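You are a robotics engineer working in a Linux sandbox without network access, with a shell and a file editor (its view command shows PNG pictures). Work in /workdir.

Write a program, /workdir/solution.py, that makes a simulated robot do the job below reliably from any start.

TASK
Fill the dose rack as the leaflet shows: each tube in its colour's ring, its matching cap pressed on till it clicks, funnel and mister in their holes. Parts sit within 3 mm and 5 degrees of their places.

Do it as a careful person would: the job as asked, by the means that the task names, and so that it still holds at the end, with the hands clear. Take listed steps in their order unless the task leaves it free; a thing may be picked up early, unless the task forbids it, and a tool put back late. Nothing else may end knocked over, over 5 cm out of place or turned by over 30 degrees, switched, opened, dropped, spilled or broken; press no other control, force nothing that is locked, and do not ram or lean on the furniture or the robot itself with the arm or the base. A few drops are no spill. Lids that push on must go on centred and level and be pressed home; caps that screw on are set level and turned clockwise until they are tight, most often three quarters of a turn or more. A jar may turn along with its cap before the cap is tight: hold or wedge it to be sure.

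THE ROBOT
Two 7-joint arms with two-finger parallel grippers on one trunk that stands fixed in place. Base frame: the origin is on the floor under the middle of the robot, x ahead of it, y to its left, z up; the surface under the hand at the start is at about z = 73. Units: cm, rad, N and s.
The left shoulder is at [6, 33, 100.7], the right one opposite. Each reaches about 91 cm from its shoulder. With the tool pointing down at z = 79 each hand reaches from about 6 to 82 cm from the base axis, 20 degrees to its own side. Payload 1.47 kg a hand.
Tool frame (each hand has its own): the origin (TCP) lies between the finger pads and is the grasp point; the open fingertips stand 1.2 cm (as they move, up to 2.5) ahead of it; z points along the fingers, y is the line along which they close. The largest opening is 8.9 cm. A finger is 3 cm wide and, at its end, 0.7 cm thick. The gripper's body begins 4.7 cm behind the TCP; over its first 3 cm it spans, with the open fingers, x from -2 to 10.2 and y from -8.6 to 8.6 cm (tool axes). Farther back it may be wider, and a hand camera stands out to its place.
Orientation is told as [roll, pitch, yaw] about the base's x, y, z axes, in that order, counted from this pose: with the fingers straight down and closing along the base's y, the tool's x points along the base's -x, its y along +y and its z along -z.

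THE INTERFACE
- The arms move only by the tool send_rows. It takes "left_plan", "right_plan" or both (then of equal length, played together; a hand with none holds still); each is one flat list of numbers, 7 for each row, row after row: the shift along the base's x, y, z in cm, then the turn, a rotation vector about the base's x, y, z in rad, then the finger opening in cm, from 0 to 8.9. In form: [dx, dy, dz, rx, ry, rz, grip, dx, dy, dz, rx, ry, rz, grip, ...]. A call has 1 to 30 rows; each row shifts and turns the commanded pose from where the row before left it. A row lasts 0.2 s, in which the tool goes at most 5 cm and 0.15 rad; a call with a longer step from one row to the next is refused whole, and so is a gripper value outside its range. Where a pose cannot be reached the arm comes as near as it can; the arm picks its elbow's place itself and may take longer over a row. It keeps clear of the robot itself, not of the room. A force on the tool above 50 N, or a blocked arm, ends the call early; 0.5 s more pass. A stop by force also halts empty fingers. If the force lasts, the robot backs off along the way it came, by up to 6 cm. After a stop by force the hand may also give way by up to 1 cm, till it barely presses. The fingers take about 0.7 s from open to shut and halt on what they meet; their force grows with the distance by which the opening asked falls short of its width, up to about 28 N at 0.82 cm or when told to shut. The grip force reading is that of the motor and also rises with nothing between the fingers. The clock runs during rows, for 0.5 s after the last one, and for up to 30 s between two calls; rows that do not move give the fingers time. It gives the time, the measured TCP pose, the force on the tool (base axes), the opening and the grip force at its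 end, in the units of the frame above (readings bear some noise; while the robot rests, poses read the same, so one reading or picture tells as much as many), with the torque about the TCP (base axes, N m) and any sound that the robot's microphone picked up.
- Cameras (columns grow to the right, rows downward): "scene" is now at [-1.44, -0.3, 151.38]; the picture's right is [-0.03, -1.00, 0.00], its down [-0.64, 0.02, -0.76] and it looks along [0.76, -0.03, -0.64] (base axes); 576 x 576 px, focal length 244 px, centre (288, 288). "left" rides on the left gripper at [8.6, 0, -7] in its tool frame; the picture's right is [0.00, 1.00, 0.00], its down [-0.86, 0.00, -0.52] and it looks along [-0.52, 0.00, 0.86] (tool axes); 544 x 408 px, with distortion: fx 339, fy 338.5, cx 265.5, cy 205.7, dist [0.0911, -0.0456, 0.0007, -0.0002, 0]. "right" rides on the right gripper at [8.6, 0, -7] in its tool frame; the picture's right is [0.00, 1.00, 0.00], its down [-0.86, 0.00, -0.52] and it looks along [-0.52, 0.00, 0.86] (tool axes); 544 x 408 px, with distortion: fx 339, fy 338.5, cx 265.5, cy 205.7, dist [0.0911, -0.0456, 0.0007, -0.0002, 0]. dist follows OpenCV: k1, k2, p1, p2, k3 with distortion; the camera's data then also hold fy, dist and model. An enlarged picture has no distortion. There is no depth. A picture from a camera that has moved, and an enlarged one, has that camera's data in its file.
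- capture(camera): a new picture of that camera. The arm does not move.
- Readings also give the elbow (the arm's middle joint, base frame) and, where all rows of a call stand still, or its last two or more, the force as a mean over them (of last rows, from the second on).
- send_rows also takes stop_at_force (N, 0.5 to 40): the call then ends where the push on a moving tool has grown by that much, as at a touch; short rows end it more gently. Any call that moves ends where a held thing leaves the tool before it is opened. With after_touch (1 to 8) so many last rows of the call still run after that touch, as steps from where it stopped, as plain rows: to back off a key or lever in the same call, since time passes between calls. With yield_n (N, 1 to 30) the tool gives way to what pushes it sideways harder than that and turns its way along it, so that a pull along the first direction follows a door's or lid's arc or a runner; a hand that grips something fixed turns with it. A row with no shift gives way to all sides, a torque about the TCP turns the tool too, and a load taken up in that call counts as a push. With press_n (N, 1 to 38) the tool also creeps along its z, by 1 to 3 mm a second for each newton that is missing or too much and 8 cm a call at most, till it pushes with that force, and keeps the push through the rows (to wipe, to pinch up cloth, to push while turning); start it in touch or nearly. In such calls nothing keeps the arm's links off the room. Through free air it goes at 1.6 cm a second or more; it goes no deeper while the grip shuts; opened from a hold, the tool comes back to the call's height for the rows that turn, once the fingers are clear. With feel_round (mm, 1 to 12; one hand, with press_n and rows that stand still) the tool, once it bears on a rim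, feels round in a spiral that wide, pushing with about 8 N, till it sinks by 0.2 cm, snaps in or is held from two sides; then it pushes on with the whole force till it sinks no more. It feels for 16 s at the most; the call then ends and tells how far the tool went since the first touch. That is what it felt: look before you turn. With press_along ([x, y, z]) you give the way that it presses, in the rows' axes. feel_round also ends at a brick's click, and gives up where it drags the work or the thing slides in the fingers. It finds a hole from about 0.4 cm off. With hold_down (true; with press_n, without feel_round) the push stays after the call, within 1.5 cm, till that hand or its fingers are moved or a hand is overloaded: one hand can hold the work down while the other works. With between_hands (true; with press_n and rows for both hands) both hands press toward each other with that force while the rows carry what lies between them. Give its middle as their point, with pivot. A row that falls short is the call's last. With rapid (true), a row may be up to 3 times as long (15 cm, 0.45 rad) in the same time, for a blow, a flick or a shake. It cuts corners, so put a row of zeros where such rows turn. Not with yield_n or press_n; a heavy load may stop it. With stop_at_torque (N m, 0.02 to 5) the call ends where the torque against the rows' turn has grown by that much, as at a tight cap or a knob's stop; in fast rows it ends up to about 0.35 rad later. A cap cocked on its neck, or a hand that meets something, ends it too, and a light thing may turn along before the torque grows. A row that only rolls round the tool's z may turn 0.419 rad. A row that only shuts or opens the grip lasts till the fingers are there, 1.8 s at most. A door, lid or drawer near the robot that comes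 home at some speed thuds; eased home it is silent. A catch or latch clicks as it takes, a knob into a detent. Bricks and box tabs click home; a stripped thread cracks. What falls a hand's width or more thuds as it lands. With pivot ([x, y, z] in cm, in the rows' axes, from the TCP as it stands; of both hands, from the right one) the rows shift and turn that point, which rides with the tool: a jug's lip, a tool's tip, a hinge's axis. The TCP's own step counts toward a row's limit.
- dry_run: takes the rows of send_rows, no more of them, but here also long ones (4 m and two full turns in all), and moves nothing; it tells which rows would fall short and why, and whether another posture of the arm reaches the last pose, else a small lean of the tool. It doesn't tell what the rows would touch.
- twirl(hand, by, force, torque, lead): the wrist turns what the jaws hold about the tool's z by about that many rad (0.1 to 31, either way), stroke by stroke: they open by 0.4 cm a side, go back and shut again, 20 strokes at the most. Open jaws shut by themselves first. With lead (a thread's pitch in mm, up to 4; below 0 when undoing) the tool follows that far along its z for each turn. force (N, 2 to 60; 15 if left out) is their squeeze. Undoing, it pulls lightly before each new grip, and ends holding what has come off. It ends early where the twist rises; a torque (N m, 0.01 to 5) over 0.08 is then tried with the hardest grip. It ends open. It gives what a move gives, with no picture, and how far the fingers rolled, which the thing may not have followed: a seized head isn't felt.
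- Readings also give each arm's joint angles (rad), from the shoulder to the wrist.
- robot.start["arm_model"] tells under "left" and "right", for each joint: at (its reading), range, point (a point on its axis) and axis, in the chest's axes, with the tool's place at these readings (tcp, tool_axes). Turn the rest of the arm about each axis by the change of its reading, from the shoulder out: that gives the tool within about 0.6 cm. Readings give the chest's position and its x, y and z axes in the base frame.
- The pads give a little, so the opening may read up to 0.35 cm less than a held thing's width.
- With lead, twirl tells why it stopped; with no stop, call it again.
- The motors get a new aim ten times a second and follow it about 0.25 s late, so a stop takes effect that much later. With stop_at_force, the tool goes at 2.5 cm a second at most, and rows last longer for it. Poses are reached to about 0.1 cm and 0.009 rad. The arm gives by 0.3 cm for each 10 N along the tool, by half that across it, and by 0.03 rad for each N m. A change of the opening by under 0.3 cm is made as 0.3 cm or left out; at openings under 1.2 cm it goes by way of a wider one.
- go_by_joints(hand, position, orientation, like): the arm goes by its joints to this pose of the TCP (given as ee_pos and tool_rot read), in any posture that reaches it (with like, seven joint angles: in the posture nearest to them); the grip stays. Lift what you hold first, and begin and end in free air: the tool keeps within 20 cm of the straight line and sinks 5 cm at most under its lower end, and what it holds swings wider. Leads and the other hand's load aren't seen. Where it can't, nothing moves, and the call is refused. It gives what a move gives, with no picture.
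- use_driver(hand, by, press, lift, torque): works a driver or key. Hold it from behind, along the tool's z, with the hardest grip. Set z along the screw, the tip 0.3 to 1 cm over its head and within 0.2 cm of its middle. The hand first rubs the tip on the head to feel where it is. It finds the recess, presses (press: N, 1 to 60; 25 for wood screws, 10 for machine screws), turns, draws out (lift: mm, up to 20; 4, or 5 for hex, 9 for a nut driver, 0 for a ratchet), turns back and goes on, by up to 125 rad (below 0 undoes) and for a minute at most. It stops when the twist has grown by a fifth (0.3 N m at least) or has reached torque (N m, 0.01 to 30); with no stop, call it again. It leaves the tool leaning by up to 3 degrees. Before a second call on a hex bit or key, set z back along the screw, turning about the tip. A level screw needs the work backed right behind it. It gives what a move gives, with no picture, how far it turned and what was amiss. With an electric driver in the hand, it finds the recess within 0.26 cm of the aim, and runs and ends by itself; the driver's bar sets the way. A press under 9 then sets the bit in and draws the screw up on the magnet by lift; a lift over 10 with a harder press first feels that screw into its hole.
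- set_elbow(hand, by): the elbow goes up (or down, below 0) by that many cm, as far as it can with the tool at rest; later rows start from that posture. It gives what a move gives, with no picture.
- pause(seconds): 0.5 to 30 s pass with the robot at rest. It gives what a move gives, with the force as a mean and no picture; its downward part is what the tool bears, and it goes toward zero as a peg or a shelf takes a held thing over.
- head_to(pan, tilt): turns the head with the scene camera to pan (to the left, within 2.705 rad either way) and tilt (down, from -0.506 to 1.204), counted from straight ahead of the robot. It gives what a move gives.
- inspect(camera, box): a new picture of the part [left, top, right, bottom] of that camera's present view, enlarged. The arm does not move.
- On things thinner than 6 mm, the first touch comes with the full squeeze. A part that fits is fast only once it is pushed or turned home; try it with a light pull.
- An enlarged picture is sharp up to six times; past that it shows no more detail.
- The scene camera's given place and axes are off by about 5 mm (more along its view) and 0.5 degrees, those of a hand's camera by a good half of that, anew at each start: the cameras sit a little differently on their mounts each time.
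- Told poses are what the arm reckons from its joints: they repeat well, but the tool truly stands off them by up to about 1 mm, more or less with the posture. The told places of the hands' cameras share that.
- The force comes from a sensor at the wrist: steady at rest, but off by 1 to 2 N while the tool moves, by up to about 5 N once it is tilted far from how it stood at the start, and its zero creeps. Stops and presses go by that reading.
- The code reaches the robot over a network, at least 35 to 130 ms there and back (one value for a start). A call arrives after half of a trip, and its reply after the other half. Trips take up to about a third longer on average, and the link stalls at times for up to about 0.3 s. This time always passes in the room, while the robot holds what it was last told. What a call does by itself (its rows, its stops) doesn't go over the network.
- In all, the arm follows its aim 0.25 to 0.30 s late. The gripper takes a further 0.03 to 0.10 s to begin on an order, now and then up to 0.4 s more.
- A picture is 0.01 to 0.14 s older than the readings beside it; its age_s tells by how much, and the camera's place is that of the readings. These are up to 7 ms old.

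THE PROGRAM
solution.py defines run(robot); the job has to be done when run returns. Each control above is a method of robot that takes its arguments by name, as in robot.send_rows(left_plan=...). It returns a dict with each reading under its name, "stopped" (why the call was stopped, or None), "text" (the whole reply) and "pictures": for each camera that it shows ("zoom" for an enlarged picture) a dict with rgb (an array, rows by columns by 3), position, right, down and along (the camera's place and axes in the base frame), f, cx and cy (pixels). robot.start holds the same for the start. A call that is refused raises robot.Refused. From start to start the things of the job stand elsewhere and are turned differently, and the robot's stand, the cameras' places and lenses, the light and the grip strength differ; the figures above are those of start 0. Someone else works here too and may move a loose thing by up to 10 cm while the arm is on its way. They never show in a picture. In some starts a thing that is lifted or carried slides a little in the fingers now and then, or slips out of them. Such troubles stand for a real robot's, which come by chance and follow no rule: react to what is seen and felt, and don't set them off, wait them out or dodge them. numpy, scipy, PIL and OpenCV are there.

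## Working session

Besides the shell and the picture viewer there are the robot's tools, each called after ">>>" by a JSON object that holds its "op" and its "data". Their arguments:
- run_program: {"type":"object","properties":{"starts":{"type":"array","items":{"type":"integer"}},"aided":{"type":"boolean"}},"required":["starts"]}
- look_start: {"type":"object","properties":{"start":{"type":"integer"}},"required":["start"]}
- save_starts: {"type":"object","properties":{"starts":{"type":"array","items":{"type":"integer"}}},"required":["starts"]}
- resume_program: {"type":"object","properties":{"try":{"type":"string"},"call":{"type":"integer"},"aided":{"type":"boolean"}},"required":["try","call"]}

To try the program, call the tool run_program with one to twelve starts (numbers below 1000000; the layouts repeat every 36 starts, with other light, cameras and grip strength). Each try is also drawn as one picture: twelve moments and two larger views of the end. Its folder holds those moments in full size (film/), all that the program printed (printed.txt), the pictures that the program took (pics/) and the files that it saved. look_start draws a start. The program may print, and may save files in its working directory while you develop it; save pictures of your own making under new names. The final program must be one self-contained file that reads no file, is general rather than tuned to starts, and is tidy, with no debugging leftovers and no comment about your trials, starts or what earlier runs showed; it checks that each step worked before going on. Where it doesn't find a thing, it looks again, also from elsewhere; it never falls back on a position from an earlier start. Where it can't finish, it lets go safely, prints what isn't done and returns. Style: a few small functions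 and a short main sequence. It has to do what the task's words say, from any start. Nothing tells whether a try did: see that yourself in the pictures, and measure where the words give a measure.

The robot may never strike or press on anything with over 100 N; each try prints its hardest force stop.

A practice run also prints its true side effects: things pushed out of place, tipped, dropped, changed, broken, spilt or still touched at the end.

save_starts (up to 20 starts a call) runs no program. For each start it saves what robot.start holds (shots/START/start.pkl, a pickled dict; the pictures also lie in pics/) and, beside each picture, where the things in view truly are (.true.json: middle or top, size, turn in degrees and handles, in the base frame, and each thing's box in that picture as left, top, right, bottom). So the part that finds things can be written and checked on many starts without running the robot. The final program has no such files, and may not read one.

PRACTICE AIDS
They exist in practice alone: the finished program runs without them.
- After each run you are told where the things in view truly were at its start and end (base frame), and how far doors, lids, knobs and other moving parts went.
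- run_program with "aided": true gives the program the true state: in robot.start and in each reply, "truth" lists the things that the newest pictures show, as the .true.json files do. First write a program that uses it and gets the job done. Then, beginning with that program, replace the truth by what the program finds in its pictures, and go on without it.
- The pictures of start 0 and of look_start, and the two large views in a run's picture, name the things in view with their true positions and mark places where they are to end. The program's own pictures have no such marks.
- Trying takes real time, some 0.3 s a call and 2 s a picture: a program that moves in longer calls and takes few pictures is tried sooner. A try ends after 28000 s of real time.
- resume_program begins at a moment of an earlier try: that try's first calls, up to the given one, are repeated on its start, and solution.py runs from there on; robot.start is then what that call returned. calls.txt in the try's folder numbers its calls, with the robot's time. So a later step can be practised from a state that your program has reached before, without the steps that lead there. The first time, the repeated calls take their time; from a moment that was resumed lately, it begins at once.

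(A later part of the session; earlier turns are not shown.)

```bash
cd /workdir && cat src/30_vision* src/35_parts* src/40_arms*
```

```text
# ---------------------------------------------------------------- vision

def ramp(value, low, high, soft):
    return np.clip(np.minimum(value - low, high - value) / soft + 1, 0, 1)


def likeness(rgb, paint, shade=1):
    """How well colours match paints, from 0 to 1. Shade may dim, pale or warm them."""
    hue, slack, least_sat, most_sat, least, most = np.moveaxis(np.asarray(paint, np.float32), -1, 0)
    best = 0
    for light in [1, np.float32(GLOW)][:1 + (shade < .5)]:
        hsv = cv2.cvtColor((rgb / light).reshape(1, -1, 3), cv2.COLOR_RGB2HSV).reshape(rgb.shape)
        best = np.maximum(best, ramp((hsv[..., 0] - hue + 180) % 360 - 180, -slack, slack, 7)
                          * ramp(hsv[..., 1], least_sat * min(shade + .25, 1), most_sat, .12)
                          * ramp(hsv[..., 2], least * shade, most, .25 * shade))
    return best


class View:
    """An undistorted picture with its camera's pose and colours corrected."""

    def __init__(self, camera, picture, mount, grey):
        self.camera, self.fingers, self.shade = camera, [], 1
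        axes = np.column_stack([picture[key] for key in ("right", "down", "along")])
        self.told = frame(picture["position"], Rotation.from_matrix(axes).as_matrix())
        self.pose = self.told @ mount
        self.f, self.centre = picture["f"], np.array([picture["cx"], picture["cy"]]) - .5
        self.rgb = cv2.GaussianBlur((picture["rgb"] / grey).astype(np.float32), (0, 0), .6)
        self.size = np.array(self.rgb.shape[1::-1])
        self.depths = np.full(self.size[::-1] // 4 + 1, np.inf, np.float32)

    @property
    def eye(self):
        return self.pose[:3, 3]

    def project(self, points):
        local = (points - self.eye) @ self.pose[:3, :3]
        depth = np.maximum(local[..., 2], .1)
        return local[..., :2] * (self.f / depth)[..., None] + self.centre, depth

    def on_level(self, pixels, z):
        rays = rotate(self.pose, np.column_stack([(pixels - self.centre) / self.f, np.ones(len(pixels))]))
        return self.eye + rays * ((z - self.eye[2]) / np.minimum(rays[:, 2], -1e-3))[:, None]

    def sample(self, pixels, image=None):
        image = self.rgb if image is None else image
        count = pixels.size // 2
        where = np.resize(pixels.astype(np.float32), (count // 512 + 1, 512, 2))
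        values = cv2.remap(image, where, None, cv2.INTER_LINEAR, borderMode=cv2.BORDER_REPLICATE)
        return values.reshape(where.size // 2, -1)[:count].reshape(pixels.shape[:-1] + image.shape[2:])

    def inside(self, pixels):
        return ((pixels > 3) & (pixels < self.size - 4)).all(-1)

    def screen(self, clouds):
        """Notes the point clouds of things that may hide what is sought."""
        self.depths[:] = np.inf
        for cloud in clouds:
            pixels, depth = self.project(cloud)
            keep = self.inside(pixels) & (depth > 2)
            if keep.any():
                layer = np.full_like(self.depths, np.inf)
                np.minimum.at(layer, tuple((pixels[keep] // 4).astype(int).T[::-1]), depth[keep])
                width = int(.07 * self.f / np.median(depth[keep]) + .9) * 2 + 1
                self.depths = np.minimum(self.depths, cv2.erode(layer, np.ones((width, width))))

    def sees(self, pixels, depth):
        u, v = np.moveaxis(np.clip(pixels, 0, self.size - 1).astype(int) // 4, -1, 0)
        return self.inside(pixels) & (depth < self.depths[v, u] + .9)

    def busy(self, width):
        """The strongest colour step within so many pixels of each pixel, from 0 to 1."""
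        size = (int(width) * 2 + 1,) * 2
        rise = np.hypot(*(np.linalg.norm(cv2.Sobel(self.rgb, -1, d, 1 - d), axis=2) for d in (0, 1)))
        return cv2.blur(cv2.dilate(rise / (rise + .4), np.ones(size)), size)

    def stands_out(self, pixels, scale):
        """Whether pixels lie on or by something unlike its surroundings; scale is pixels per cm."""
        small = cv2.convertScaleAbs(cv2.resize(self.rgb, None, fx=.25, fy=.25, interpolation=cv2.INTER_AREA), alpha=100)
        odd = cv2.absdiff(small, cv2.medianBlur(small, int(1.5 * scale) * 2 + 1)).max(2)
        return self.sample(pixels / 4, cv2.dilate(odd, np.ones((int(.3 * scale) * 2 + 1,) * 2))) > 22


@dataclass
class Matches:
    """Where the edges of a shape were met in a picture, for each of several poses."""
    points: np.ndarray
    normals: np.ndarray
    offsets: np.ndarray
    quality: np.ndarray
    shown: np.ndarray
    seen: np.ndarray
    slack: np.ndarray

    @property
    def merit(self):
        return self.quality / (1 + (self.offsets / self.slack) ** 4)


def match_edges(view, shape, poses, reach):
    """Seeks across each edge, about `reach` cm either way, for a step that leaves its paint."""
    points, along, shown, paint = shape.edges(poses, view.eye)
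    pixels, depth = view.project(points)
    tangents = unit(view.project(points + .01 * along)[0] - pixels)
    normals = tangents[..., ::-1] * [-1, 1]
    slack = np.maximum(reach * view.f / depth, 1.5)
    pitch = np.maximum(slack / 8, .8)
    taps = np.arange(-11, 12) * pitch[..., None]
    lines = pixels[..., None, :] + taps[..., None] * normals[..., None, :]
    aside = 1.5 * (pitch[..., None] * tangents)[..., None, :]
    ahead, behind = view.sample(lines + aside), view.sample(lines - aside)
    rgb = (ahead + behind + view.sample(lines)) / 3
    rise = np.linalg.norm(rgb[..., 2:, :] - rgb[..., :-2, :], axis=-1)
    before, here, after = rise[..., 1:-3], rise[..., 2:-2], rise[..., 3:-1]
    askew = np.linalg.norm(ahead - behind, axis=-1)[..., 3:-3]
    painted = likeness(rgb, paint[:, None], view.shade)
    quality = (here ** 2 / (here ** 2 + askew ** 2 + (.05 * view.shade) ** 2) * (here >= np.maximum(before, after))
               * np.maximum(painted[..., 1:-5], painted[..., :-6])
               * (1 - .4 * painted[..., 6:] * (paint[:, 1:2] < 90)))
    offsets = taps[..., 3:-3] + pitch[..., None] * np.clip(
        (after - before) / np.maximum(4 * here - 2 * before - 2 * after, 1e-6), -.5, .5)
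    best = np.argmax(quality / (1 + (offsets / slack[..., None]) ** 2), -1)[..., None]
    offsets, quality = (np.take_along_axis(v, best, -1)[..., 0] for v in (offsets, quality))
    seen = shown & view.sees(pixels, depth)
    return Matches(points, normals, offsets, quality * seen, shown, seen, slack)


def slopes_of(view, found, pivots):
    """How the matched edges move across themselves, in pixels, with a twist about the pivots."""
    pixels = view.project(found.points)[0]
    slopes = np.stack([np.sum((view.project(found.points + d)[0] - pixels) * found.normals, -1)
                       for d in np.eye(3) * .01], -1) / .01
    return np.concatenate([slopes, np.cross(found.points - pivots, slopes)], -1)


def fit(views, shape, poses, spread, axes=np.eye(3), reaches=(.9, .5, .3, .15, .08)):
    """Draws poses onto the edges in pictures. Spread: the likely shift and turn along the axes."""
    basis = np.kron(np.eye(2), axes) * spread
    moved = np.zeros((len(poses), 6, 1))
    for reach in reaches:
        pivots = apply(poses, [shape.middle])
        found = [match_edges(view, shape, poses, reach) for view in views]
        slopes = np.hstack([slopes_of(view, f, pivots) for view, f in zip(views, found)]) @ basis
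        offsets, quality, slack = (np.hstack(v)[..., None]
                                   for v in zip(*((f.offsets, f.quality, f.slack) for f in found)))
        misses = offsets
        for scale in (1, .5, .33):
            pull = np.swapaxes(slopes * quality / ((scale * slack) ** 2 + misses ** 2), 1, 2)
            step = np.linalg.solve(pull @ slopes + np.eye(6), pull @ offsets - moved)
            misses = offsets - slopes @ step
        moved += step
        poses = nudged(poses, step[..., 0] @ basis.T, pivots[:, 0])
    return poses


def mean_seen(*samples):
    """The mean of what pictures show, from (values, seen, shown) for each; a mostly hidden thing earns less."""
    earned, seen, shown = np.moveaxis([[np.sum(values * seen, -1), seen.sum(-1), shown.sum(-1)]
                                       for values, seen, shown in samples], 1, 0)
    return earned.sum(0) / np.maximum(np.maximum(seen.sum(0), .35 * shown.max(0)), 1e-6)


def skin_samples(view, shape, poses, stride=1):
    points, weights, paint = shape.skin(poses, view.eye, stride)
    pixels, depth = view.project(points)
    return likeness(view.sample(pixels), paint, view.shade), weights * view.sees(pixels, depth), weights


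def edge_samples(view, shape, poses):
    """Edge points that crowd on one spot of the picture share their weight."""
    found = match_edges(view, shape, poses, .08)
    crowds = [cKDTree(pixels[shown]).query_ball_point(pixels, .2 * view.f / depth, return_length=True)
              for pixels, depth, shown in zip(*view.project(found.points), found.shown)]
    weights = 1 / np.maximum(crowds, 1)
    return found.merit, found.seen * weights, found.shown * weights


def score(views, shape, poses):
    """How well poses explain pictures (0 to 1), and the most of a thing that any of them has in sight."""
    edges = [edge_samples(view, shape, poses) for view in views]
    skins = [skin_samples(view, shape, poses) for view in views]
    sights = [[seen.sum(-1) / np.maximum(shown.sum(-1), 3) for _, seen, shown in some] for some in (edges, skins)]
    return mean_seen(*edges) * mean_seen(*skins), np.min(sights, 0).max(0)


def agreement(view, shape, poses):
    """The share of the edges in sight that lie where they should; a half if none is in sight."""
    found = match_edges(view, shape, poses, .08)
    return (found.merit.sum(-1) + 2) / (found.seen.sum(-1) + 4)


def outline_score(view, shape, poses, busy):
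    points, _, shown, _ = shape.edges(poses, view.eye, 5)
    pixels, depth = view.project(points)
    return mean_seen((view.sample(pixels, busy), shown & view.sees(pixels, depth), shown))


def chunks(poses):
    return np.array_split(poses, len(poses) // 1000 + 1)


def promising(view, shape, poses, keep):
    """A few distinct poses out of many, by a rough comparison with a picture."""
    if len(poses) <= keep:
        return poses
    skin = np.concatenate([mean_seen(skin_samples(view, shape, some, 3)) for some in chunks(poses)])
    order = np.argsort(-skin)[:max(min(np.sum(skin > .7 * skin.max()), 20000), 500)]
    poses = poses[order]
    busy = view.busy(.15 * view.f / np.median(view.project(poses[:, :3, 3])[1]))
    rough = skin[order] * np.concatenate([outline_score(view, shape, some, busy) for some in chunks(poses)]) ** 2
    places, chosen = apply(poses, shape.hull[[0, -1]]), []
    for _ in range(keep):
        chosen.append(np.argmax(rough))
        rough *= np.minimum(np.linalg.norm(places - places[chosen[-1]], axis=-1).max(1) / 2, 1) ** .2
    return poses[chosen]


def best_fit(views, shape, poses, spread, axes=np.eye(3)):
    poses = fit(views, shape, poses, spread, axes)
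    scores = score(views, shape, poses)[0]
    return poses[np.argmax(scores)], scores.max()


# ---------------------------------------------------------------- parts

@dataclass(eq=False)
class Part:
    name: str
    shape: Lathe
    paint: str
    mark: float             # the height of the middle of that paint
    band: tuple             # the radius where it is gripped, and the heights between which
    tilts: tuple            # of its axis, at rest
    slot: np.ndarray        # its place in the rack's frame
    sunk: float             # how far it goes into that place
    pose: np.ndarray = None
    placed: bool = False
    trips: int = 0
    searches: int = 0
    failures: list = field(default_factory=list)

    @property
    def is_cap(self):
        return self.name.endswith("cap")

    @property
    def cloud(self):
        return apply(self.pose, self.shape.hull)

    @property
    def centre(self):
        return apply(self.pose, self.shape.middle)

    @property
    def unrest(self):
        """How far its true pose may be from a resting one: caps often lean on the mat's edge."""
        return [1, 1, .3, .3, .3, .3] if self.is_cap else [1, 1, .2, .06, .06, .3]

    def rests(self, tilt, headings):
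        """Poses in which it rests on the plane z = 0 with its middle over the origin."""
        poses = spins(headings if 0 < tilt < 3 else 1) @ frame(rotation=turn([0, tilt, 0]))
        feet = -apply(poses, [self.shape.middle])[:, 0]
        feet[:, 2] = -apply(poses, self.shape.hull)[..., 2].min(1)
        return shifted(poses, feet)


def all_parts():
    lying, over = np.pi / 2, np.pi
    parts = []
    for colour, (x, y) in RINGS.items():
        parts += [Part(f"{colour} tube", tube_shape(colour), colour, 6.2, (1.8, 0, 8.4), (0, lying),
                       frame([x, y, -HOLE_DEPTH]), HOLE_DEPTH),
                  Part(f"{colour} cap", cap_shape(colour), colour, 1.5, (1.94, .72, 2), (0, lying, over),
                       frame([x, y, 7.7 - HOLE_DEPTH]), .7)]
    slots = {name: frame([x, y, -HOLE_DEPTH]) for name, (x, y, _) in PLAIN_HOLES.items()}
    parts += [Part("mister", MISTER, "amber", 2.4, (1.08, 0, 5), (0, lying), slots["mister"], HOLE_DEPTH),
              Part("funnel", FUNNEL, "metal", 4.6, (2.8, 4.6, 5.67), (0, 1.265, over), slots["funnel"], HOLE_DEPTH)]
    return {part.name: part for part in parts}


# ---------------------------------------------------------------- arms

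def tool_frame(position, lean, yaw):
    """The tool turned by yaw from the fingers-down pose, then leant by a rotation vector."""
    return frame(position, turn(lean) @ turn(np.multiply.outer(yaw, UP)) @ FINGERS_DOWN)


def lean_and_yaw(pose):
    lean = swing(-UP, pose[:3, 2])
    y = turn(-lean) @ pose[:3, 1]
    return lean, np.arctan2(-y[0], y[1])


def fingertip(opening):
    """How far the fingertips stand ahead of the TCP."""
    return np.interp(opening, [2.2, 3.6, 4.6, 5.5, 7, 8.9], [2.5, 2.44, 2.35, 2.2, 1.9, 1.25])


def finger_points(opening, tip, step):
    inner = opening / 2
    finger = np.vstack([box_points((-1.55, 1.55), (inner, inner + .7), (tip - 4.2, tip), step),
                        box_points((-.85, .85), (inner + .7, inner + 1.4), (tip - 4.2, tip - .85), step),
                        box_points((-2, 2), (inner, inner + 1.8), (tip - 6, tip - 4.2), step),
                        box_points((-1, 1), (inner + 1.8, inner + 3.4), (tip - 7.5, tip - 5.6), step),
                        box_points((-1, 1), (inner + 3.4, inner + 5), (tip - 9, tip - 7.2), step)])
    return np.vstack([finger, finger * [1, -1, 1]])


def gripper_points(opening, tip):
    return np.vstack([finger_points(opening, tip, 1.7),
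                      box_points((-2.2, 2.2), (-5.2, 5.2), (-4.7, -4.7), 2.3),
                      box_points((-3.9, 3.9), (-5.2, 5.2), (-16, -7.7), 2.9),
                      box_points((7.6, 11.3), (-1.4, 1.4), (-10.5, -6.8), 1.9),
                      [[5.5, 0, -10.5]], circle(4.6, -20, 10), circle(4.6, -25, 10)])


def raised(tools, points, level):
    """Tool poses drawn up, where need be, till none of the tool's points is below a level."""
    short = np.maximum(level - apply(tools, points)[..., 2].min(-1), 0)
    return shifted(tools, np.multiply.outer(short, UP))


class Arm:
    """One arm, moved in straight lines with the wrist kept off its end stop."""

    def __init__(self, robot, readings, side):
        self.robot, self.readings, self.side = robot, readings, side
        self.sign = 1 if side == "left" else -1
        self.shoulder = SHOULDER * [1, self.sign, 1]
        self.grip = min(self.opening, WIDE)
        self.load, self.sounds = np.empty((0, 3)), ""

    @property
    def pose(self):
        angles = self.readings[self.side + "_tool_rot"]
        rotation = Rotation.from_euler("xyz", angles).as_matrix() @ FINGERS_DOWN
        return frame(self.readings[self.side + "_ee_pos"], rotation)

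    @property
    def opening(self):
        return self.readings[self.side + "_opening"]

    @property
    def force(self):
        return np.array(self.readings[self.side + "_ft_force"])

    @property
    def points(self):
        """The gripper and its load, in the tool's frame."""
        width = max(self.opening, self.grip)
        return np.vstack([gripper_points(width, fingertip(min(width, self.grip or width))), self.load])

    def is_at(self, pose, tolerance):
        return np.linalg.norm((pose - self.pose)[:3, 3]) < tolerance

    def posture(self, poses):
        """With the elbow up: the wrist's place, the forearm's way, the wrist's bend and its roll."""
        x, y, z, tcp = np.moveaxis(poses[..., :3, :], -1, 0)
        hub = tcp - 24.7 * z
        forearm = (hub - self.shoulder) * [1, 1, 0]
        for _ in range(3):
            outward = unit(np.cross(np.cross(z, forearm), z))
            wrist = hub - 7.6 * outward
            away = wrist - self.shoulder
            span = np.linalg.norm(away, axis=-1, keepdims=True)
            dip = np.arccos(np.clip((span ** 2 + 35.1 ** 2 - 29.8 ** 2) / (70.2 * span), -1, 1)) + .22
            forearm = unit(away) * np.cos(dip) + unit(np.cross(away, np.cross(away, UP))) * np.sin(dip)
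        roll = np.arctan2(np.sum(outward * y, -1), np.sum(outward * x, -1))
        return wrist, forearm, angle_between(forearm, z) * np.sign(np.sum(outward * unit(away), -1)), roll

    def strain(self, poses):
        """How awkward poses are for this arm; infinite where they are out of its range."""
        wrist, _, bend, roll = self.posture(poses)
        span = np.linalg.norm(wrist - self.shoulder, axis=-1)
        lean = angle_between(poses[..., :3, 2], -UP)
        shares = np.array([(span - 59) / 5.5, (42 - span) / 12, (.7 - bend) / .45, (bend - 1.7) / .7,
                           (abs(roll) - 1.9) / .8, lean / MOST_LEAN, (30 - wrist[..., 0]) / 14])
        return np.where(shares.max(0) > 1, np.inf, np.sum(np.maximum(shares, 0) ** 2, 0))

    def bearing(self, pose):
        away = pose[:3, 3] - self.shoulder
        return np.arctan2(away[1], away[0])

    def wound_yaw(self, pose, roll):
        """The yaw of a pose, counted on from the middle of the wrist's range."""
        rough = self.bearing(pose) + np.pi + roll
        return rough + wrap(lean_and_yaw(pose)[1] - rough)

    def path(self, goals, speed=4, start=None):
        """A pose for each row on the way through the goals, each leg eased in and out."""
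        joint = self.sign * self.readings[self.side + "_joint angles"][6]
        corners = [(self.pose, joint)] if start is None else [(start, self.posture(start)[3])]
        for goal in goals:
            last, roll = corners[-1]
            same_way = np.allclose(goal[:3, :3], last[:3, :3], atol=.15)
            corners.append((goal, roll if same_way else self.posture(goal)[3]))
        corners = np.array([[*pose[:3, 3], *lean_and_yaw(pose)[0], self.wound_yaw(pose, roll)]
                            for pose, roll in corners])
        rows = [corners[:1]]
        for a, b in zip(corners, corners[1:]):
            angle = np.linalg.norm((b - a)[3:6]) * 1.15 + abs(b[6] - a[6])
            count = int(max(np.linalg.norm((b - a)[:3]) / speed, angle / .145) + .999)
            strides = np.r_[.5, np.ones(count - 1), .5, 0] if count > 1 else np.ones(count)
            rows.append(a + np.outer(np.cumsum(strides) / strides.sum(), b - a))
        rows = np.vstack(rows)
        return tool_frame(rows[:, :3], rows[:, 3:6], rows[:, 6])

    def rows(self, path):
        turns = Rotation.from_matrix(path[1:, :3, :3] @ np.swapaxes(path[:-1, :3, :3], 1, 2)).as_rotvec()
        return np.column_stack([np.diff(path[:, :3, 3], axis=0), turns, np.full(len(turns), self.grip)])

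    def can_follow(self, goals):
        path = self.path(goals)
        rows = self.rows(path[np.linspace(0, len(path) - 1, min(len(path), 31)).round().astype(int)])
        try:
            reply = self.robot.dry_run(**{self.side + "_plan": rows.ravel().tolist()})
        except self.robot.Refused:
            return False
        return "fall short" not in reply["text"]

    def send(self, rows, **options):
        reply = self.robot.send_rows(**{self.side + "_plan": np.ravel(rows).tolist()}, **options)
        self.readings.update(reply)
        self.sounds += " ".join(line for line in reply["text"].splitlines() if line.startswith("heard"))
        return reply

    def follow(self, path, **options):
        """Goes along the poses, passing by any that lie just out of reach; False if it had to stop."""
        while len(path) > 1:
            reply = self.send(self.rows(path[:31]), **options)
            short = re.search(r"out of reach.*?row (\d+)", reply["text"])
            path = path[min(int(short[1]) if short else 30, len(path) - 1):]
            if reply["stopped"] or short and not self.is_at(path[0], 4):
                return False
            if short:
                path = np.concatenate([self.path(path[1:2])[:-1], path[1:]])
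        return True

    def move(self, *goals, speed=4, **options):
        return self.follow(self.path(goals, speed), **options)

        self.grip = opening
        self.send([0, 0, 0, 0, 0, 0, opening])

    def unwind(self):
        """At the parking place: brings the elbow back up if it has wandered round the shoulder."""
        *joints, roll = self.readings[self.side + "_joint angles"]
        if abs(joints - PARK_JOINTS).max() > .6:
            with suppress(self.robot.Refused):
                self.readings.update(self.robot.go_by_joints(
                    hand=self.side, position=self.readings[self.side + "_ee_pos"],
                    orientation=self.readings[self.side + "_tool_rot"], like=[*PARK_JOINTS.tolist(), roll]))

    def park_pose(self):
        place = frame(PARK * [1, self.sign, 1])
        roll = np.clip(self.sign * self.readings[self.side + "_joint angles"][6], -1.5, 1.5)
        return tool_frame(place[:3, 3], np.zeros(3), self.bearing(place) + np.pi + roll)
```

```bash
cd /workdir && cat src/45_cam* src/70_cell* src/80_trips*; cat dev/rep.py dev/tail.py dev/build.sh; ls; ls runs 2>/dev/null | tail -20
```

```text
# ---------------------------------------------------------------- cameras

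class Cameras:
    """Takes pictures, and learns how each camera truly sits and how it sees colours."""

    def __init__(self, robot):
        self.robot = robot
        self.mounts = {name: np.eye(4) for name in ("scene", "left", "right")}
        self.greys = {}

    def zoom(self, name, box):
        return self.robot.inspect(camera=name, box=[int(v) for v in box])["pictures"]["zoom"]

    def picture(self, name):
        first = self.robot.start["pictures"][name]
        height, width = first["rgb"].shape[:2]
        if name != "scene":
            return self.zoom(name, [0, 0, width, height])
        side = min(int(.6 * first["f"]), width // 3)
        left, top = (width - 3 * side) // 2, (height - side) // 2
        tiles = [self.zoom(name, [left + i * side, top, left + (i + 1) * side, top + side]) for i in range(3)]
        return {**tiles[0], "rgb": np.hstack([tile["rgb"] for tile in tiles])}

    def look(self, name, reference=None):
        """A new view. A camera's first one sets its colours: by the table, or by another view."""
        picture = self.picture(name)
        if name not in self.greys:
            raw = View(name, picture, np.eye(4), 1.)
            pixels = grid(*(np.arange(10, size * .6 if reference else size, 10) for size in raw.size))
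            spots = raw.on_level(pixels, TABLE)
            if reference:
                theirs = reference.project(spots)[0]
                ratios = (raw.sample(pixels) / (reference.sample(theirs) + 1e-3))[reference.inside(theirs)]
            else:
                ratios = raw.sample(pixels)[(spots[:, 0] < 43) & (abs(spots[:, 1]) < 35)]
            self.greys[name] = np.median(ratios, 0)
        return View(name, picture, self.mounts[name], self.greys[name])

    def calibrate(self, views, racks):
        """Sets the mounts so that all views agree on the rack, and it stands on the ground.

        Gives the rack's pose and the worst misfit in pixels.
        """
        names = list(self.mounts)
        marks = []
        for view, rack in zip(views, racks):
            found = match_edges(view, RACK, rack[None], .1)
            good = (found.quality[0] > .6) & (RACK.edge_table[:, 6] != PAINTS["walnut"][0])
            normals = found.normals[0, good]
            pixels = view.project(found.points[0, good])[0] + normals * found.offsets[0, good, None]
            marks.append((RACK.edge_table[good, :3], normals, pixels))

        def misses(x, wobble):
            twists = x[:24].reshape(4, 6) * [MOUNT_SPREAD[name] for name in names + ["rack"]]
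            for name, twist in zip(names, twists):
                self.mounts[name] = frame(twist[:3], turn(twist[3:]))
            rack = nudged(racks[-1], twists[3], racks[-1][:3, 3])
            result = []
            for view, (points, normals, pixels), shift in zip(views, marks, x[24:].reshape(-1, 3) * wobble):
                view.pose = view.told @ self.mounts[view.camera]
                result.append(np.sum((view.project(apply(rack, points) + shift)[0] - pixels) * normals, 1))
            return rack, result

        def costs(x, weight):
            rack, result = misses(x, ARM_WOBBLE)
            foot = apply(rack, RACK.hull)[:, 2].min() - TABLE
            return np.concatenate([*result, x, [weight * min(foot, foot - MAT_THICKNESS, key=abs)]])

        x = np.zeros(24 + 3 * len(views))
        for weight_of_ground in (0, 15):
            x = least_squares(costs, x, loss="soft_l1", args=[weight_of_ground]).x
        rack, result = misses(x, 0)
        return rack, max(np.median(abs(r)) if len(r) > 30 else np.inf for r in result)


# ---------------------------------------------------------------- getting about and looking

class Cell:
    """The robot at its bench: it gets about, and keeps what is known of the bench up to date."""

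    def __init__(self, robot):
        self.robot, self.readings = robot, dict(robot.start)
        self.arms = [Arm(robot, self.readings, side) for side in ("left", "right")]
        self.cameras, self.bench, self.scene = Cameras(robot), Bench(), None

    def travel(self, arm, goal):
        """Goes up, across over whatever may stand on the table, and down; False if it had to stop."""
        points = arm.points
        start, end = raised(np.array([arm.pose, goal]), points, OVER_ALL)
        for limit in (99, 72, 66, 60):
            inner = [shifted(pose, [min(limit - pose[0, 3], 0), 0, 0]) for pose in (start, end)]
            across = raised(arm.path([*inner, end], start=start), points, OVER_ALL)
            if self.bench.leaflet is None or self.bench.clear_of_leaflet(apply(across, points)):
                break
        return arm.follow(np.concatenate([arm.path([start]), across[1:], arm.path([goal], start=end)[1:]]))

    def park(self):
        for arm in self.arms:
            for _ in range(3):
                if arm.is_at(arm.park_pose(), 2):
                    arm.unwind()
                    break
                self.travel(arm, arm.park_pose())

    def look(self, arm, shade=.4):
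        view = self.cameras.look(arm.side, self.scene)
        view.shade = shade
        view.fingers = [apply(arm.pose, finger_points(arm.opening, fingertip(arm.opening), .25))]
        return view

    def look_round(self, targets, distance, count):
        """So many views of each of a hand's targets, for one hand after the other."""
        views = []
        for arm, points in zip(self.arms, targets):
            arm.grip = WIDE
            for point in points:
                for pose in viewpoints(Space(self.bench), arm, point, distance, count):
                    if arm.can_follow([pose]) and self.travel(arm, pose):
                        views.append(self.look(arm, .75))
            self.park()
        return views

    def find_furnishings(self):
        """Finds the rack, the mat and the leaflet; the head turns a little for each new try."""
        for pan in (0, .15, -.15):
            self.readings.update(self.robot.head_to(pan=pan, tilt=.87))
            self.scene = self.cameras.look("scene")
            if self.bench.find_rack(self.scene) and self.bench.find_mat(self.scene):
                self.bench.find_leaflet(self.scene)
                return True
        return False

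    def calibrate(self):
        """Shows the rack to all cameras till they agree on where it is."""
        for _ in range(3):
            self.park()
            if not self.find_furnishings():
                return False
            views = [*self.look_round([[self.bench.rack[:3, 3]]] * 2, 26, 3), self.scene]
            rack, misfit = self.cameras.calibrate(views, [self.bench.rack_in(view, 1)[0] for view in views])
            if misfit < 2:
                self.bench.set_rack(rack)
                return self.bench.find_mat(self.scene)
            self.cameras.mounts = dict.fromkeys(self.cameras.mounts, np.eye(4))
        return False

    def survey(self):
        """Checks that everything is still where it was, and seeks what is not, ever more widely."""
        bench = self.bench
        self.park()
        self.scene = self.cameras.look("scene")
        if not (bench.track_rack(self.scene, .5) or self.find_furnishings()):
            return False
        bench.find_leaflet(self.scene)
        bench.forget(bench.gone(self.scene))
        for earlier, (spots, thresholds) in enumerate(SEARCHES):
            sought = [part for part in bench.parts.values() if part.pose is None and part.searches <= earlier]
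            if sought:
                targets = [[np.array([bench.mat[0, 3] + x, y * arm.sign, TABLE]) for x, y in spots]
                           for arm in self.arms]
                bench.find_parts([self.scene, *self.look_round(targets, 42, 1)], sought, thresholds)
        return True


# ---------------------------------------------------------------- handling

def holding(trip):
    return trip.arm.grip == 0 and abs(trip.arm.opening - 2 * trip.part.band[0]) < .4


def set_held(trip, pose):
    """Notes that the part in the hand is at this pose."""
    trip.grip = np.linalg.inv(pose) @ trip.arm.pose
    trip.arm.load = apply(np.linalg.inv(trip.grip), trip.part.shape.hull[::7])


def held_pose(trip):
    return trip.arm.pose @ np.linalg.inv(trip.grip)


def let_go(trip, play):
    trip.arm.set_grip(min(max(trip.arm.opening, 2 * trip.part.band[0]) + play, WIDE))
    trip.arm.load = np.empty((0, 3))


def descend(arm, goal, level, force):
    """Goes over the goal at this level, then gently down to it; False if it touched something first."""
    arm.move(raised(goal, arm.points, level), speed=2)
    return arm.move(goal, speed=.5, stop_at_force=force)


def fetch(cell, trip):
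    """Looks at the part from close by, and grips it if all is as planned."""
    arm, part, bench = trip.arm, trip.part, cell.bench
    width = 2 * part.band[0]
    arm.grip = width + GRASP_PLAY
    lookout = raised(trip.take @ frame([0, 0, -4]), arm.points, OVER_LOOSE)
    if not (cell.travel(arm, lookout) and bench.confirm(cell.look(arm), part)):
        return False
    takes = shifted(aimed(part.pose, trip.grip, trip.take), np.outer([0, .15, .3, .45], UP))
    takes = takes[Space(bench, part).room(arm, takes, gripper_points(arm.grip - .3, fingertip(width))) > 0]
    if not (len(takes) and descend(arm, takes[0], OVER_LOOSE, 5) and arm.is_at(takes[0], .4)):
        return False
    arm.set_grip(0)
    if not holding(trip):
        let_go(trip, GRASP_PLAY)
        return False
    across = arm.pose[:3, 1]
    set_held(trip, shifted(part.pose, across * ((arm.pose[:3, 3] - part.centre) @ across)))
    return arm.move(shifted(arm.pose, bench.sidestep(part.cloud)), speed=.5)


def measure_grip(view, trip):
    """Sees how the part sits in the fingers now; False if it is not made out."""
    shape, tool, pose = trip.part.shape, trip.arm.pose, held_pose(trip)
    axes = tool[:3, :3]
    view.screen([])
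    steady, match = best_fit([view], shape, pose[None], [.3, .2, .15, .005, .01, .005], axes)
    slides = grid(steps(-1, 1, .5), [0], steps(-1, 2, .5), [0], steps(-.45, .45, .15), [0])
    poses = nudged(pose, slides @ np.kron(np.eye(2), axes.T), apply(tool, 1.5 * UP))
    slid, better = best_fit([view], shape, promising(view, shape, poses, 12), [.5, .2, .5, .01, .1, .01], axes)
    pose, match = (slid, better) if better > match + .03 + .08 * distance(shape, steady, slid) else (steady, match)
    if match > .12:
        set_held(trip, pose)
    return match > .12


def sight_seat(cell, trip):
    """Measures the held part and its place in one picture; gives that place, or None."""
    bench, part, view = cell.bench, trip.part, cell.look(trip.arm)
    if not measure_grip(view, trip):
        return None
    part.pose = held_pose(trip)
    rack, share = bench.rack_in(view, .3)
    if share < .4:
        return None
    tube = bench.tube_of(part)
    if tube is None:
        return rack @ part.slot
    view.screen(bench.clouds(tube) + view.fingers)
    poses = fit([view], tube.shape, (rack @ tube.slot)[None], [.06, .06, .01, .004, .004, .004], reaches=(.3, .15, .08))
    if agreement(view, tube.shape, poses)[0] < .3:
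        return bench.forget([tube])
    return poses[0] @ np.linalg.inv(tube.slot) @ part.slot


def gap(trip, seat):
    """How far the held part still is from its seat, along the way in."""
    return (held_pose(trip)[:3, 3] - seat[:3, 3]) @ seat[:3, 2]


def over(trip, seat, height):
    """The tool's pose that holds the part so far out of its seat."""
    return aimed(seat @ frame(height * UP), trip.grip, trip.leave)


def as_planned(trip, seat):
    """Whether the gripper will be where room for it was found, when the part is seated."""
    points = trip.arm.points[trip.arm.points[:, 2] > -11]
    return np.linalg.norm(apply(over(trip, seat, 0), points) - apply(trip.leave, points), axis=1).max() < 1


def press(trip, seat, force, **options):
    rows = np.tile([0, 0, 0, 0, 0, 0, trip.arm.grip], (8, 1))
    trip.arm.send(rows, press_n=force, press_along=(-seat[:3, 2]).tolist(), **options)


def push_in(trip, seat):
    """Lowers the held part into its seat by feel, and presses a cap till it clicks; True if it is home."""
    arm, part = trip.arm, trip.part
    arm.sounds = ""
    arm.move(over(trip, seat, part.sunk + .3), over(trip, seat, -.9), speed=.3, stop_at_force=4)
    if holding(trip) and abs(gap(trip, seat) - part.sunk) < .4:
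        press(trip, seat, 8, feel_round=4)
    if holding(trip) and .3 < gap(trip, seat) < part.sunk - .3:
        press(trip, seat, 10)
    for force in (16, 27, 38):
        if not (holding(trip) and -.8 < gap(trip, seat) < .45):
            break
        if not part.is_cap:
            return True
        press(trip, seat, force)
        if "snap" in arm.sounds:
            return True
    return "snap" in arm.sounds


def insert(cell, trip):
    """Brings the held part to its place, measuring from above and again from close by; True if it is home."""
    arm, part = trip.arm, trip.part
    if not cell.travel(arm, raised(trip.leave, arm.points, OVER_ALL)):
        return False
    seat = sight_seat(cell, trip)
    if seat is None or not as_planned(trip, seat) or not descend(arm, over(trip, seat, part.sunk + .6), OVER_ALL, 4):
        return False
    seat = sight_seat(cell, trip)
    if seat is None or not as_planned(trip, seat):
        return False
    if push_in(trip, seat):
        return True
    arm.move(shifted(arm.pose, (part.sunk + 1 - gap(trip, seat)) * seat[:3, 2]), speed=.5)
    return False


def set_down(cell, trip):
    """Sets the held part on the table, as gently as a touch."""
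    arm = trip.arm
    if holding(trip) and cell.travel(arm, raised(trip.leave, arm.points, OVER_ALL)):
        measure_grip(cell.look(arm), trip)
    leave = aimed(trip.stop, trip.grip, trip.leave)
    if holding(trip) and descend(arm, shifted(leave, .6 * UP), OVER_ALL, 3):
        arm.move(shifted(arm.pose, -6 * UP), speed=.25, stop_at_force=3)
    trip.part.pose = cell.bench.settled(trip.part, held_pose(trip)) if holding(trip) else None
    let_go(trip, GRASP_PLAY)


def deliver(cell, trip):
    """Takes the held part where the trip leads; plans anew if that fails, and last puts it back."""
    arm, part, bench = trip.arm, trip.part, cell.bench
    planned, back = trip, replace(trip, leave=trip.take, stop=part.pose)
    for attempts_left in (2, 1, 0):
        if trip.stop is not None:
            break
        if insert(cell, trip):
            part.placed, part.pose = True, bench.seat(part)
            let_go(trip, RELEASE_PLAY)
            return True
        back.grip, takes = trip.grip, [(arm, trip.grip[None], np.zeros(1), arm.pose[None])]
        trip = holding(trip) and attempts_left and Planner(bench, cell.arms, part).best(takes) or back
    set_down(cell, trip)
    return trip is planned


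def work(cell):
    """Makes trips for as long as there is one to make."""
    while cell.survey() and (trip := next_trip(cell.bench, cell.arms)):
        trip.part.trips += 1
        if not (fetch(cell, trip) and deliver(cell, trip)):
            trip.part.failures.append(trip.take)


def run(robot):
    cell = Cell(robot)
    bench = cell.bench
    if cell.calibrate():
        work(cell)
        if bench.left_over():
            bench.forget(bench.left_over())
            work(cell)
    cell.park()
    names = [part.name for part in bench.left_over()]
    print("Not done: " + ", ".join(names) if names else "The rack is filled.")
exec(open('/workdir/dev/vis.py').read())
import pickle,re,os
np.set_printoptions(precision=2,suppress=True,linewidth=200)
def pp(P):
    z=P[:3,2]; return f"{P[:3,3]} tilt{np.degrees(np.arccos(np.clip(z[2],-1,1))):.1f} az{np.degrees(np.arctan2(z[1],z[0])):.0f}"
class Run:
    def __init__(s,name):
        s.dir=glob.glob(f'/workdir/runs/{name}*')[0] if not os.path.isdir('/workdir/runs/'+name) else '/workdir/runs/'+name
        d=pickle.load(open(s.dir+'/replies.pkl','rb')); s.start,s.log=d[:2]; s.snap=d[2] if len(d)>2 else None
        s.files={int(os.path.basename(f).split('_')[0]):f for f in glob.glob(s.dir+'/pics/*zoom.png')}
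        s.num={}; k=0
        zs=sorted(s.files); 
        for i,(name,kw,rep) in enumerate(s.log):
            if name=='inspect' and k<len(zs): s.num[i+1]=zs[k]; k+=1
    def pic(s,n):
        name,kw,rep=s.log[n-1]; p=dict(rep['pictures']['zoom']); p['rgb']=np.array(Image.open(s.files[s.num[n]]).convert('RGB')); return p
    def readings(s,n):
        r=dict(s.start)
        for name,kw,rep in s.log[:n]:
            if isinstance(rep,dict) and name not in('dry_run',): r.update({k:v for k,v in rep.items() if k!='pictures'})
        return r
    def arm(s,n,side=None): return Arm(None,s.readings(n),side or s.log[n-1][1]['camera'])
    def view(s,n,mount=None,grey=None):
        cam=s.log[n-1][1]['camera']; p=s.pic(n)
        if cam=='scene':
            t=[s.pic(n-2),s.pic(n-1),p]; p={**t[0],'rgb':np.hstack([x['rgb'] for x in t])}
        sn=s.snap[n] if s.snap else s.cams[cam]
        v=View(cam,p,sn['mount'] if mount is None else mount,sn['grey'] if grey is None else grey)
        if cam!='scene':
            a=s.arm(n); v.shade=.4 if a.opening<8.5 else .75; v.tool=a.pose; v.fingers=[apply(a.pose,finger_points(a.opening,fingertip(a.opening),.25))]
        return v
    def bench(s,n):
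        sn=s.snap[n]; b=Bench(); b.rack,b.mat,b.leaflet=sn['rack'],sn['mat'],sn['leaflet']
        for k,(pose,placed) in sn['parts'].items(): b.parts[k].pose,b.parts[k].placed=pose,placed
        return b
class Stop(BaseException): pass
class Replay:
    class Refused(Exception): pass
    def __init__(s,run,upto): s.R,s.n,s.upto,s.start=run,0,upto,run.start
    def __getattr__(s,name):
        def call(**kw):
            s.n+=1
            if s.n>s.upto: raise Stop()
            nm,k,rep=s.R.log[s.n-1]; assert nm==name,(s.n,nm,name)
            if isinstance(rep,str): raise s.Refused(rep)
            return {**rep,'pictures':{'zoom':s.R.pic(s.n)}} if name=='inspect' else rep
        return call
def hsv_stats(v,shape,P,out,key=''):
    pts,w,paint=shape.skin(P[None],v.eye); px,d=v.project(pts); ok=((w>.15)&v.sees(px,d))[0]
    hsv=cv2.cvtColor(v.sample(px[0]).reshape(1,-1,3),cv2.COLOR_RGB2HSV)[0]
    for name,pt in PAINTS.items():
        m=ok&(paint==pt).all(1)
        if m.sum()>3 and name!='plug':
            h=(hsv[m,0]-pt[0]+180)%360-180+pt[0]; out.setdefault((name,key),[]).append([np.median(h),np.median(hsv[m,1]),np.median(hsv[m,2])])
def show_stats(out):
    for k,v in sorted(out.items()):
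        q=np.percentile(v,[3,50,97],axis=0).T; print(f'{k[0]:7}{k[1]:10} n{len(v):3} h',q[0].round(),'s',q[1],'v',q[2],PAINTS[k[0]])
def held_prior(R,n):
    v=R.view(n); name,grip,take,leave=R.snap[n]['trip']; b=R.bench(n); return v,b,b.parts[name],v.tool@np.linalg.inv(grip)
def gamma(v):
    import copy; v=copy.copy(v); v.rgb=np.clip(v.rgb,0,9)**.7*1.1; return v
def looks(R,a=0,b=1e9): return [n for n in sorted(R.snap) if a<=n<=b and R.snap[n]['camera']!='scene' and R.arm(n).opening<8.5]


# ======== development logging (not in the final program)
import pickle as _pk, time as _tm, traceback as _tb
np.set_printoptions(precision=2, suppress=True, linewidth=200)
_LOG = []; _ST = {'n': 0, 't0': _tm.time(), 'time': 0, 'out': []}
def _say(*a):
    line = f"[{_ST['n']} t{_ST['time']:.0f} r{_tm.time()-_ST['t0']:.0f}] " + ' '.join(str(x) for x in a)
    _ST['out'].append(line)
    if _ST.get('echo'): print(line, flush=True)
def _pp(P):
    if P is None: return 'None'
    z = P[:3, 2]; return f"{P[:3,3]} tilt{np.degrees(np.arccos(np.clip(z[2],-1,1))):.1f} az{np.degrees(np.arctan2(z[1],z[0])):.0f}"
class _Rec:
    def __init__(s, r):
        s.r = r; s.start = r.start; s.Refused = r.Refused
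    def __getattr__(s, name):
        def call(**kw):
            _ST['n'] += 1
            if _ST['time'] > 1700: raise KeyboardInterrupt('dev time limit')
            try: rep = getattr(s.r, name)(**kw)
            except s.Refused as e:
                _LOG.append((name, kw, str(e))); _say('REFUSED', name, e); raise
            keep = dict(rep)
            if keep.get('pictures'): keep['pictures'] = {k: {**v, 'rgb': None} for k, v in keep['pictures'].items()}
            _LOG.append((name, kw, keep)); _ST['time'] = rep.get('time', _ST['time'])
            if 'truth' in rep: _ST['truth'] = rep['truth']
            if name == 'dry_run' and 'fall short' in rep['text'] or name == 'dry_run' and _ST.setdefault('dry', 0) < 2: _ST['dry'] = _ST.get('dry', 0) + 1; _say('   dry', rep['text'][:260].replace('\n', ' | '))
            if name == 'go_by_joints': _say('   UNWIND', kw['hand'], rep[kw['hand'] + '_joint angles'])
            if name == 'send_rows':
                h = 'left' if 'left_plan' in kw else 'right'; o = {k: v for k, v in kw.items() if 'plan' not in k and k != 'press_along'}
                extra = [l[:150] for l in rep['text'].splitlines() if not l.startswith(('time', 'left_', 'right_', 'chest', 'head ', 'truth')) and 'as much as was asked' not in l and 'joints allow' not in l and 'stops so far' not in l]
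                if o or rep['stopped'] or extra: _say('   send', h[0], o, 'STOP' if rep['stopped'] else '', rep[h + '_ee_pos'], 'F', rep[h + '_ft_force'], 'o', rep[h + '_opening'], extra)
            return rep
        return call
def _wrap(owner, name, after):
    f = owner[name] if isinstance(owner, dict) else getattr(owner, name)
    def g(*a, **k):
        r = f(*a, **k); after(r, *a, **k); return r
    if isinstance(owner, dict): owner[name] = g
    else: setattr(owner, name, g)
_G = globals(); _FITS = []
_wrap(_G, 'best_fit', lambda r, *a, **k: _FITS.append(r))
_wrap(Cameras, 'calibrate', lambda r, s, *a: _say('calibrated', _pp(r[0]), 'misfit', round(r[1], 2), {k: (m[:3, 3], 1000 * Rotation.from_matrix(m[:3, :3]).as_rotvec()) for k, m in s.mounts.items()}))
_wrap(Bench, 'find_mat', lambda r, s, v: _say('mat', r, _pp(s.mat), 'rack', _pp(s.rack)))
def _leaf(r, s, v):
    if 'leaf' not in _ST or abs(_ST['leaf'] - s.leaflet).max() > .5: _say('LEAFLET' + ('-MOVED' if _ST['n'] > 45 else ''), _pp(s.leaflet)); _ST['leaf'] = s.leaflet
_wrap(Bench, 'find_leaflet', _leaf)
_wrap(Bench, 'find_part', lambda r, s, v, p: _say('  find', p.name, len(v), _pp(r[0]), round(r[1], 2)))
_wrap(Bench, 'rack_in', lambda r, s, v, d: _say('  rack', v.camera[0], _pp(r[0]), round(r[1], 2)))
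_wrap(Bench, 'gone', lambda r, s, v: r and _say('  GONE', v.camera, [p.name for p in r]))
_wrap(Bench, 'refit', lambda r, *a: _ST.update(refit=r))
_wrap(Bench, 'confirm', lambda r, s, v, p: _say('  confirm', r, _pp(_ST['refit'][0]), round(_ST['refit'][1], 2)))
_wrap(_G, 'next_trip', lambda t, b, a: _say('TRIP', ('none', [p.name for p in b.left_over()]) if t is None else f"{t.part.name} {t.arm.side} c{t.cost:.1f} beta{np.degrees(np.arctan2(-t.grip[0,2],-t.grip[2,2])):.0f} grip{t.grip[:3,3]} from {_pp(t.part.pose)} stop {_pp(t.stop)}"))
_wrap(_G, 'fetch', lambda r, c, t: _say('  fetch', r, t.arm.opening, _pp(np.linalg.inv(t.grip))))
_wrap(_G, 'measure_grip', lambda r, v, t: _say('  grip', r, *[f"{_pp(np.linalg.inv(t.arm.pose) @ f[0])} {f[1]:.2f} |" for f in _FITS[-2:]]))
_wrap(_G, 'sight_seat', lambda r, c, t: _say('  seat', _pp(r), 'held', _pp(held_pose(t))))
_wrap(_G, 'push_in', lambda r, t, s: _say('  INSERT', r, 'gap', round(gap(t, s), 2), _pp(held_pose(t))))
_wrap(_G, 'as_planned', lambda r, t, s: r or _say('  STRAYED'))
_wrap(_G, 'descend', lambda r, *a: r or _say('  TOUCHED'))
_wrap(Cell, 'travel', lambda r, *a: r or _say('  TRAVELFAIL'))
_wrap(_G, 'set_down', lambda r, c, t: _say('  set down', _pp(t.part.pose)))
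_SNAP = {}
_wrap(Cell, '__init__', lambda r, s, robot: _ST.update(cell=s))
def _snap(v, s, name, *a):
    b = _ST['cell'].bench
    _SNAP[_ST['n']] = dict(camera=name, mount=s.mounts[name].copy(), grey=s.greys[name], rack=b.rack, mat=b.mat, leaflet=b.leaflet, parts={p.name: (p.pose, p.placed) for p in b.parts.values()}, trip=_ST.get('trip') and (_ST['trip'].part.name, _ST['trip'].grip, _ST['trip'].take, _ST['trip'].leave))
_wrap(Cameras, 'look', _snap)
for _n in ('fetch', 'sight_seat', 'set_down'):
    _G[_n] = (lambda f: lambda c, t: (_ST.update(trip=t), f(c, t))[1])(_G[_n])
_run = run
def run(robot):
    try: _run(_Rec(robot))
    except BaseException: _say(_tb.format_exc()); print(_tb.format_exc()[-900:])
    finally:
        if not _ST.get('echo'):
            open('log.txt', 'w').write('\n'.join(_ST['out']) + '\n')
            st = dict(robot.start); _pk.dump((st, _LOG, _SNAP), open('replies.pkl', 'wb'))
#!/bin/sh
# dev/build.sh [final] : concatenates src into solution.py
cd /workdir; cat src/*.py > solution.py; [ "$1" = final ] || cat ${TAIL:-dev/tail.py} >> solution.py
python -c "import ast;ast.parse(open('/workdir/solution.py').read())" && wc -l solution.py
dev
mine
pics
runs
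shots
solution.py
src
start0
008_start49
008_start52
008_start53
008_start54
008_start55
008_start56
008_start57
008_start63
008_start64
009_start0
010_start10
010_start3
010_start9
011_start3
011_start6
012_start31
013_start1
013_start20
013_start25
013_start5
```

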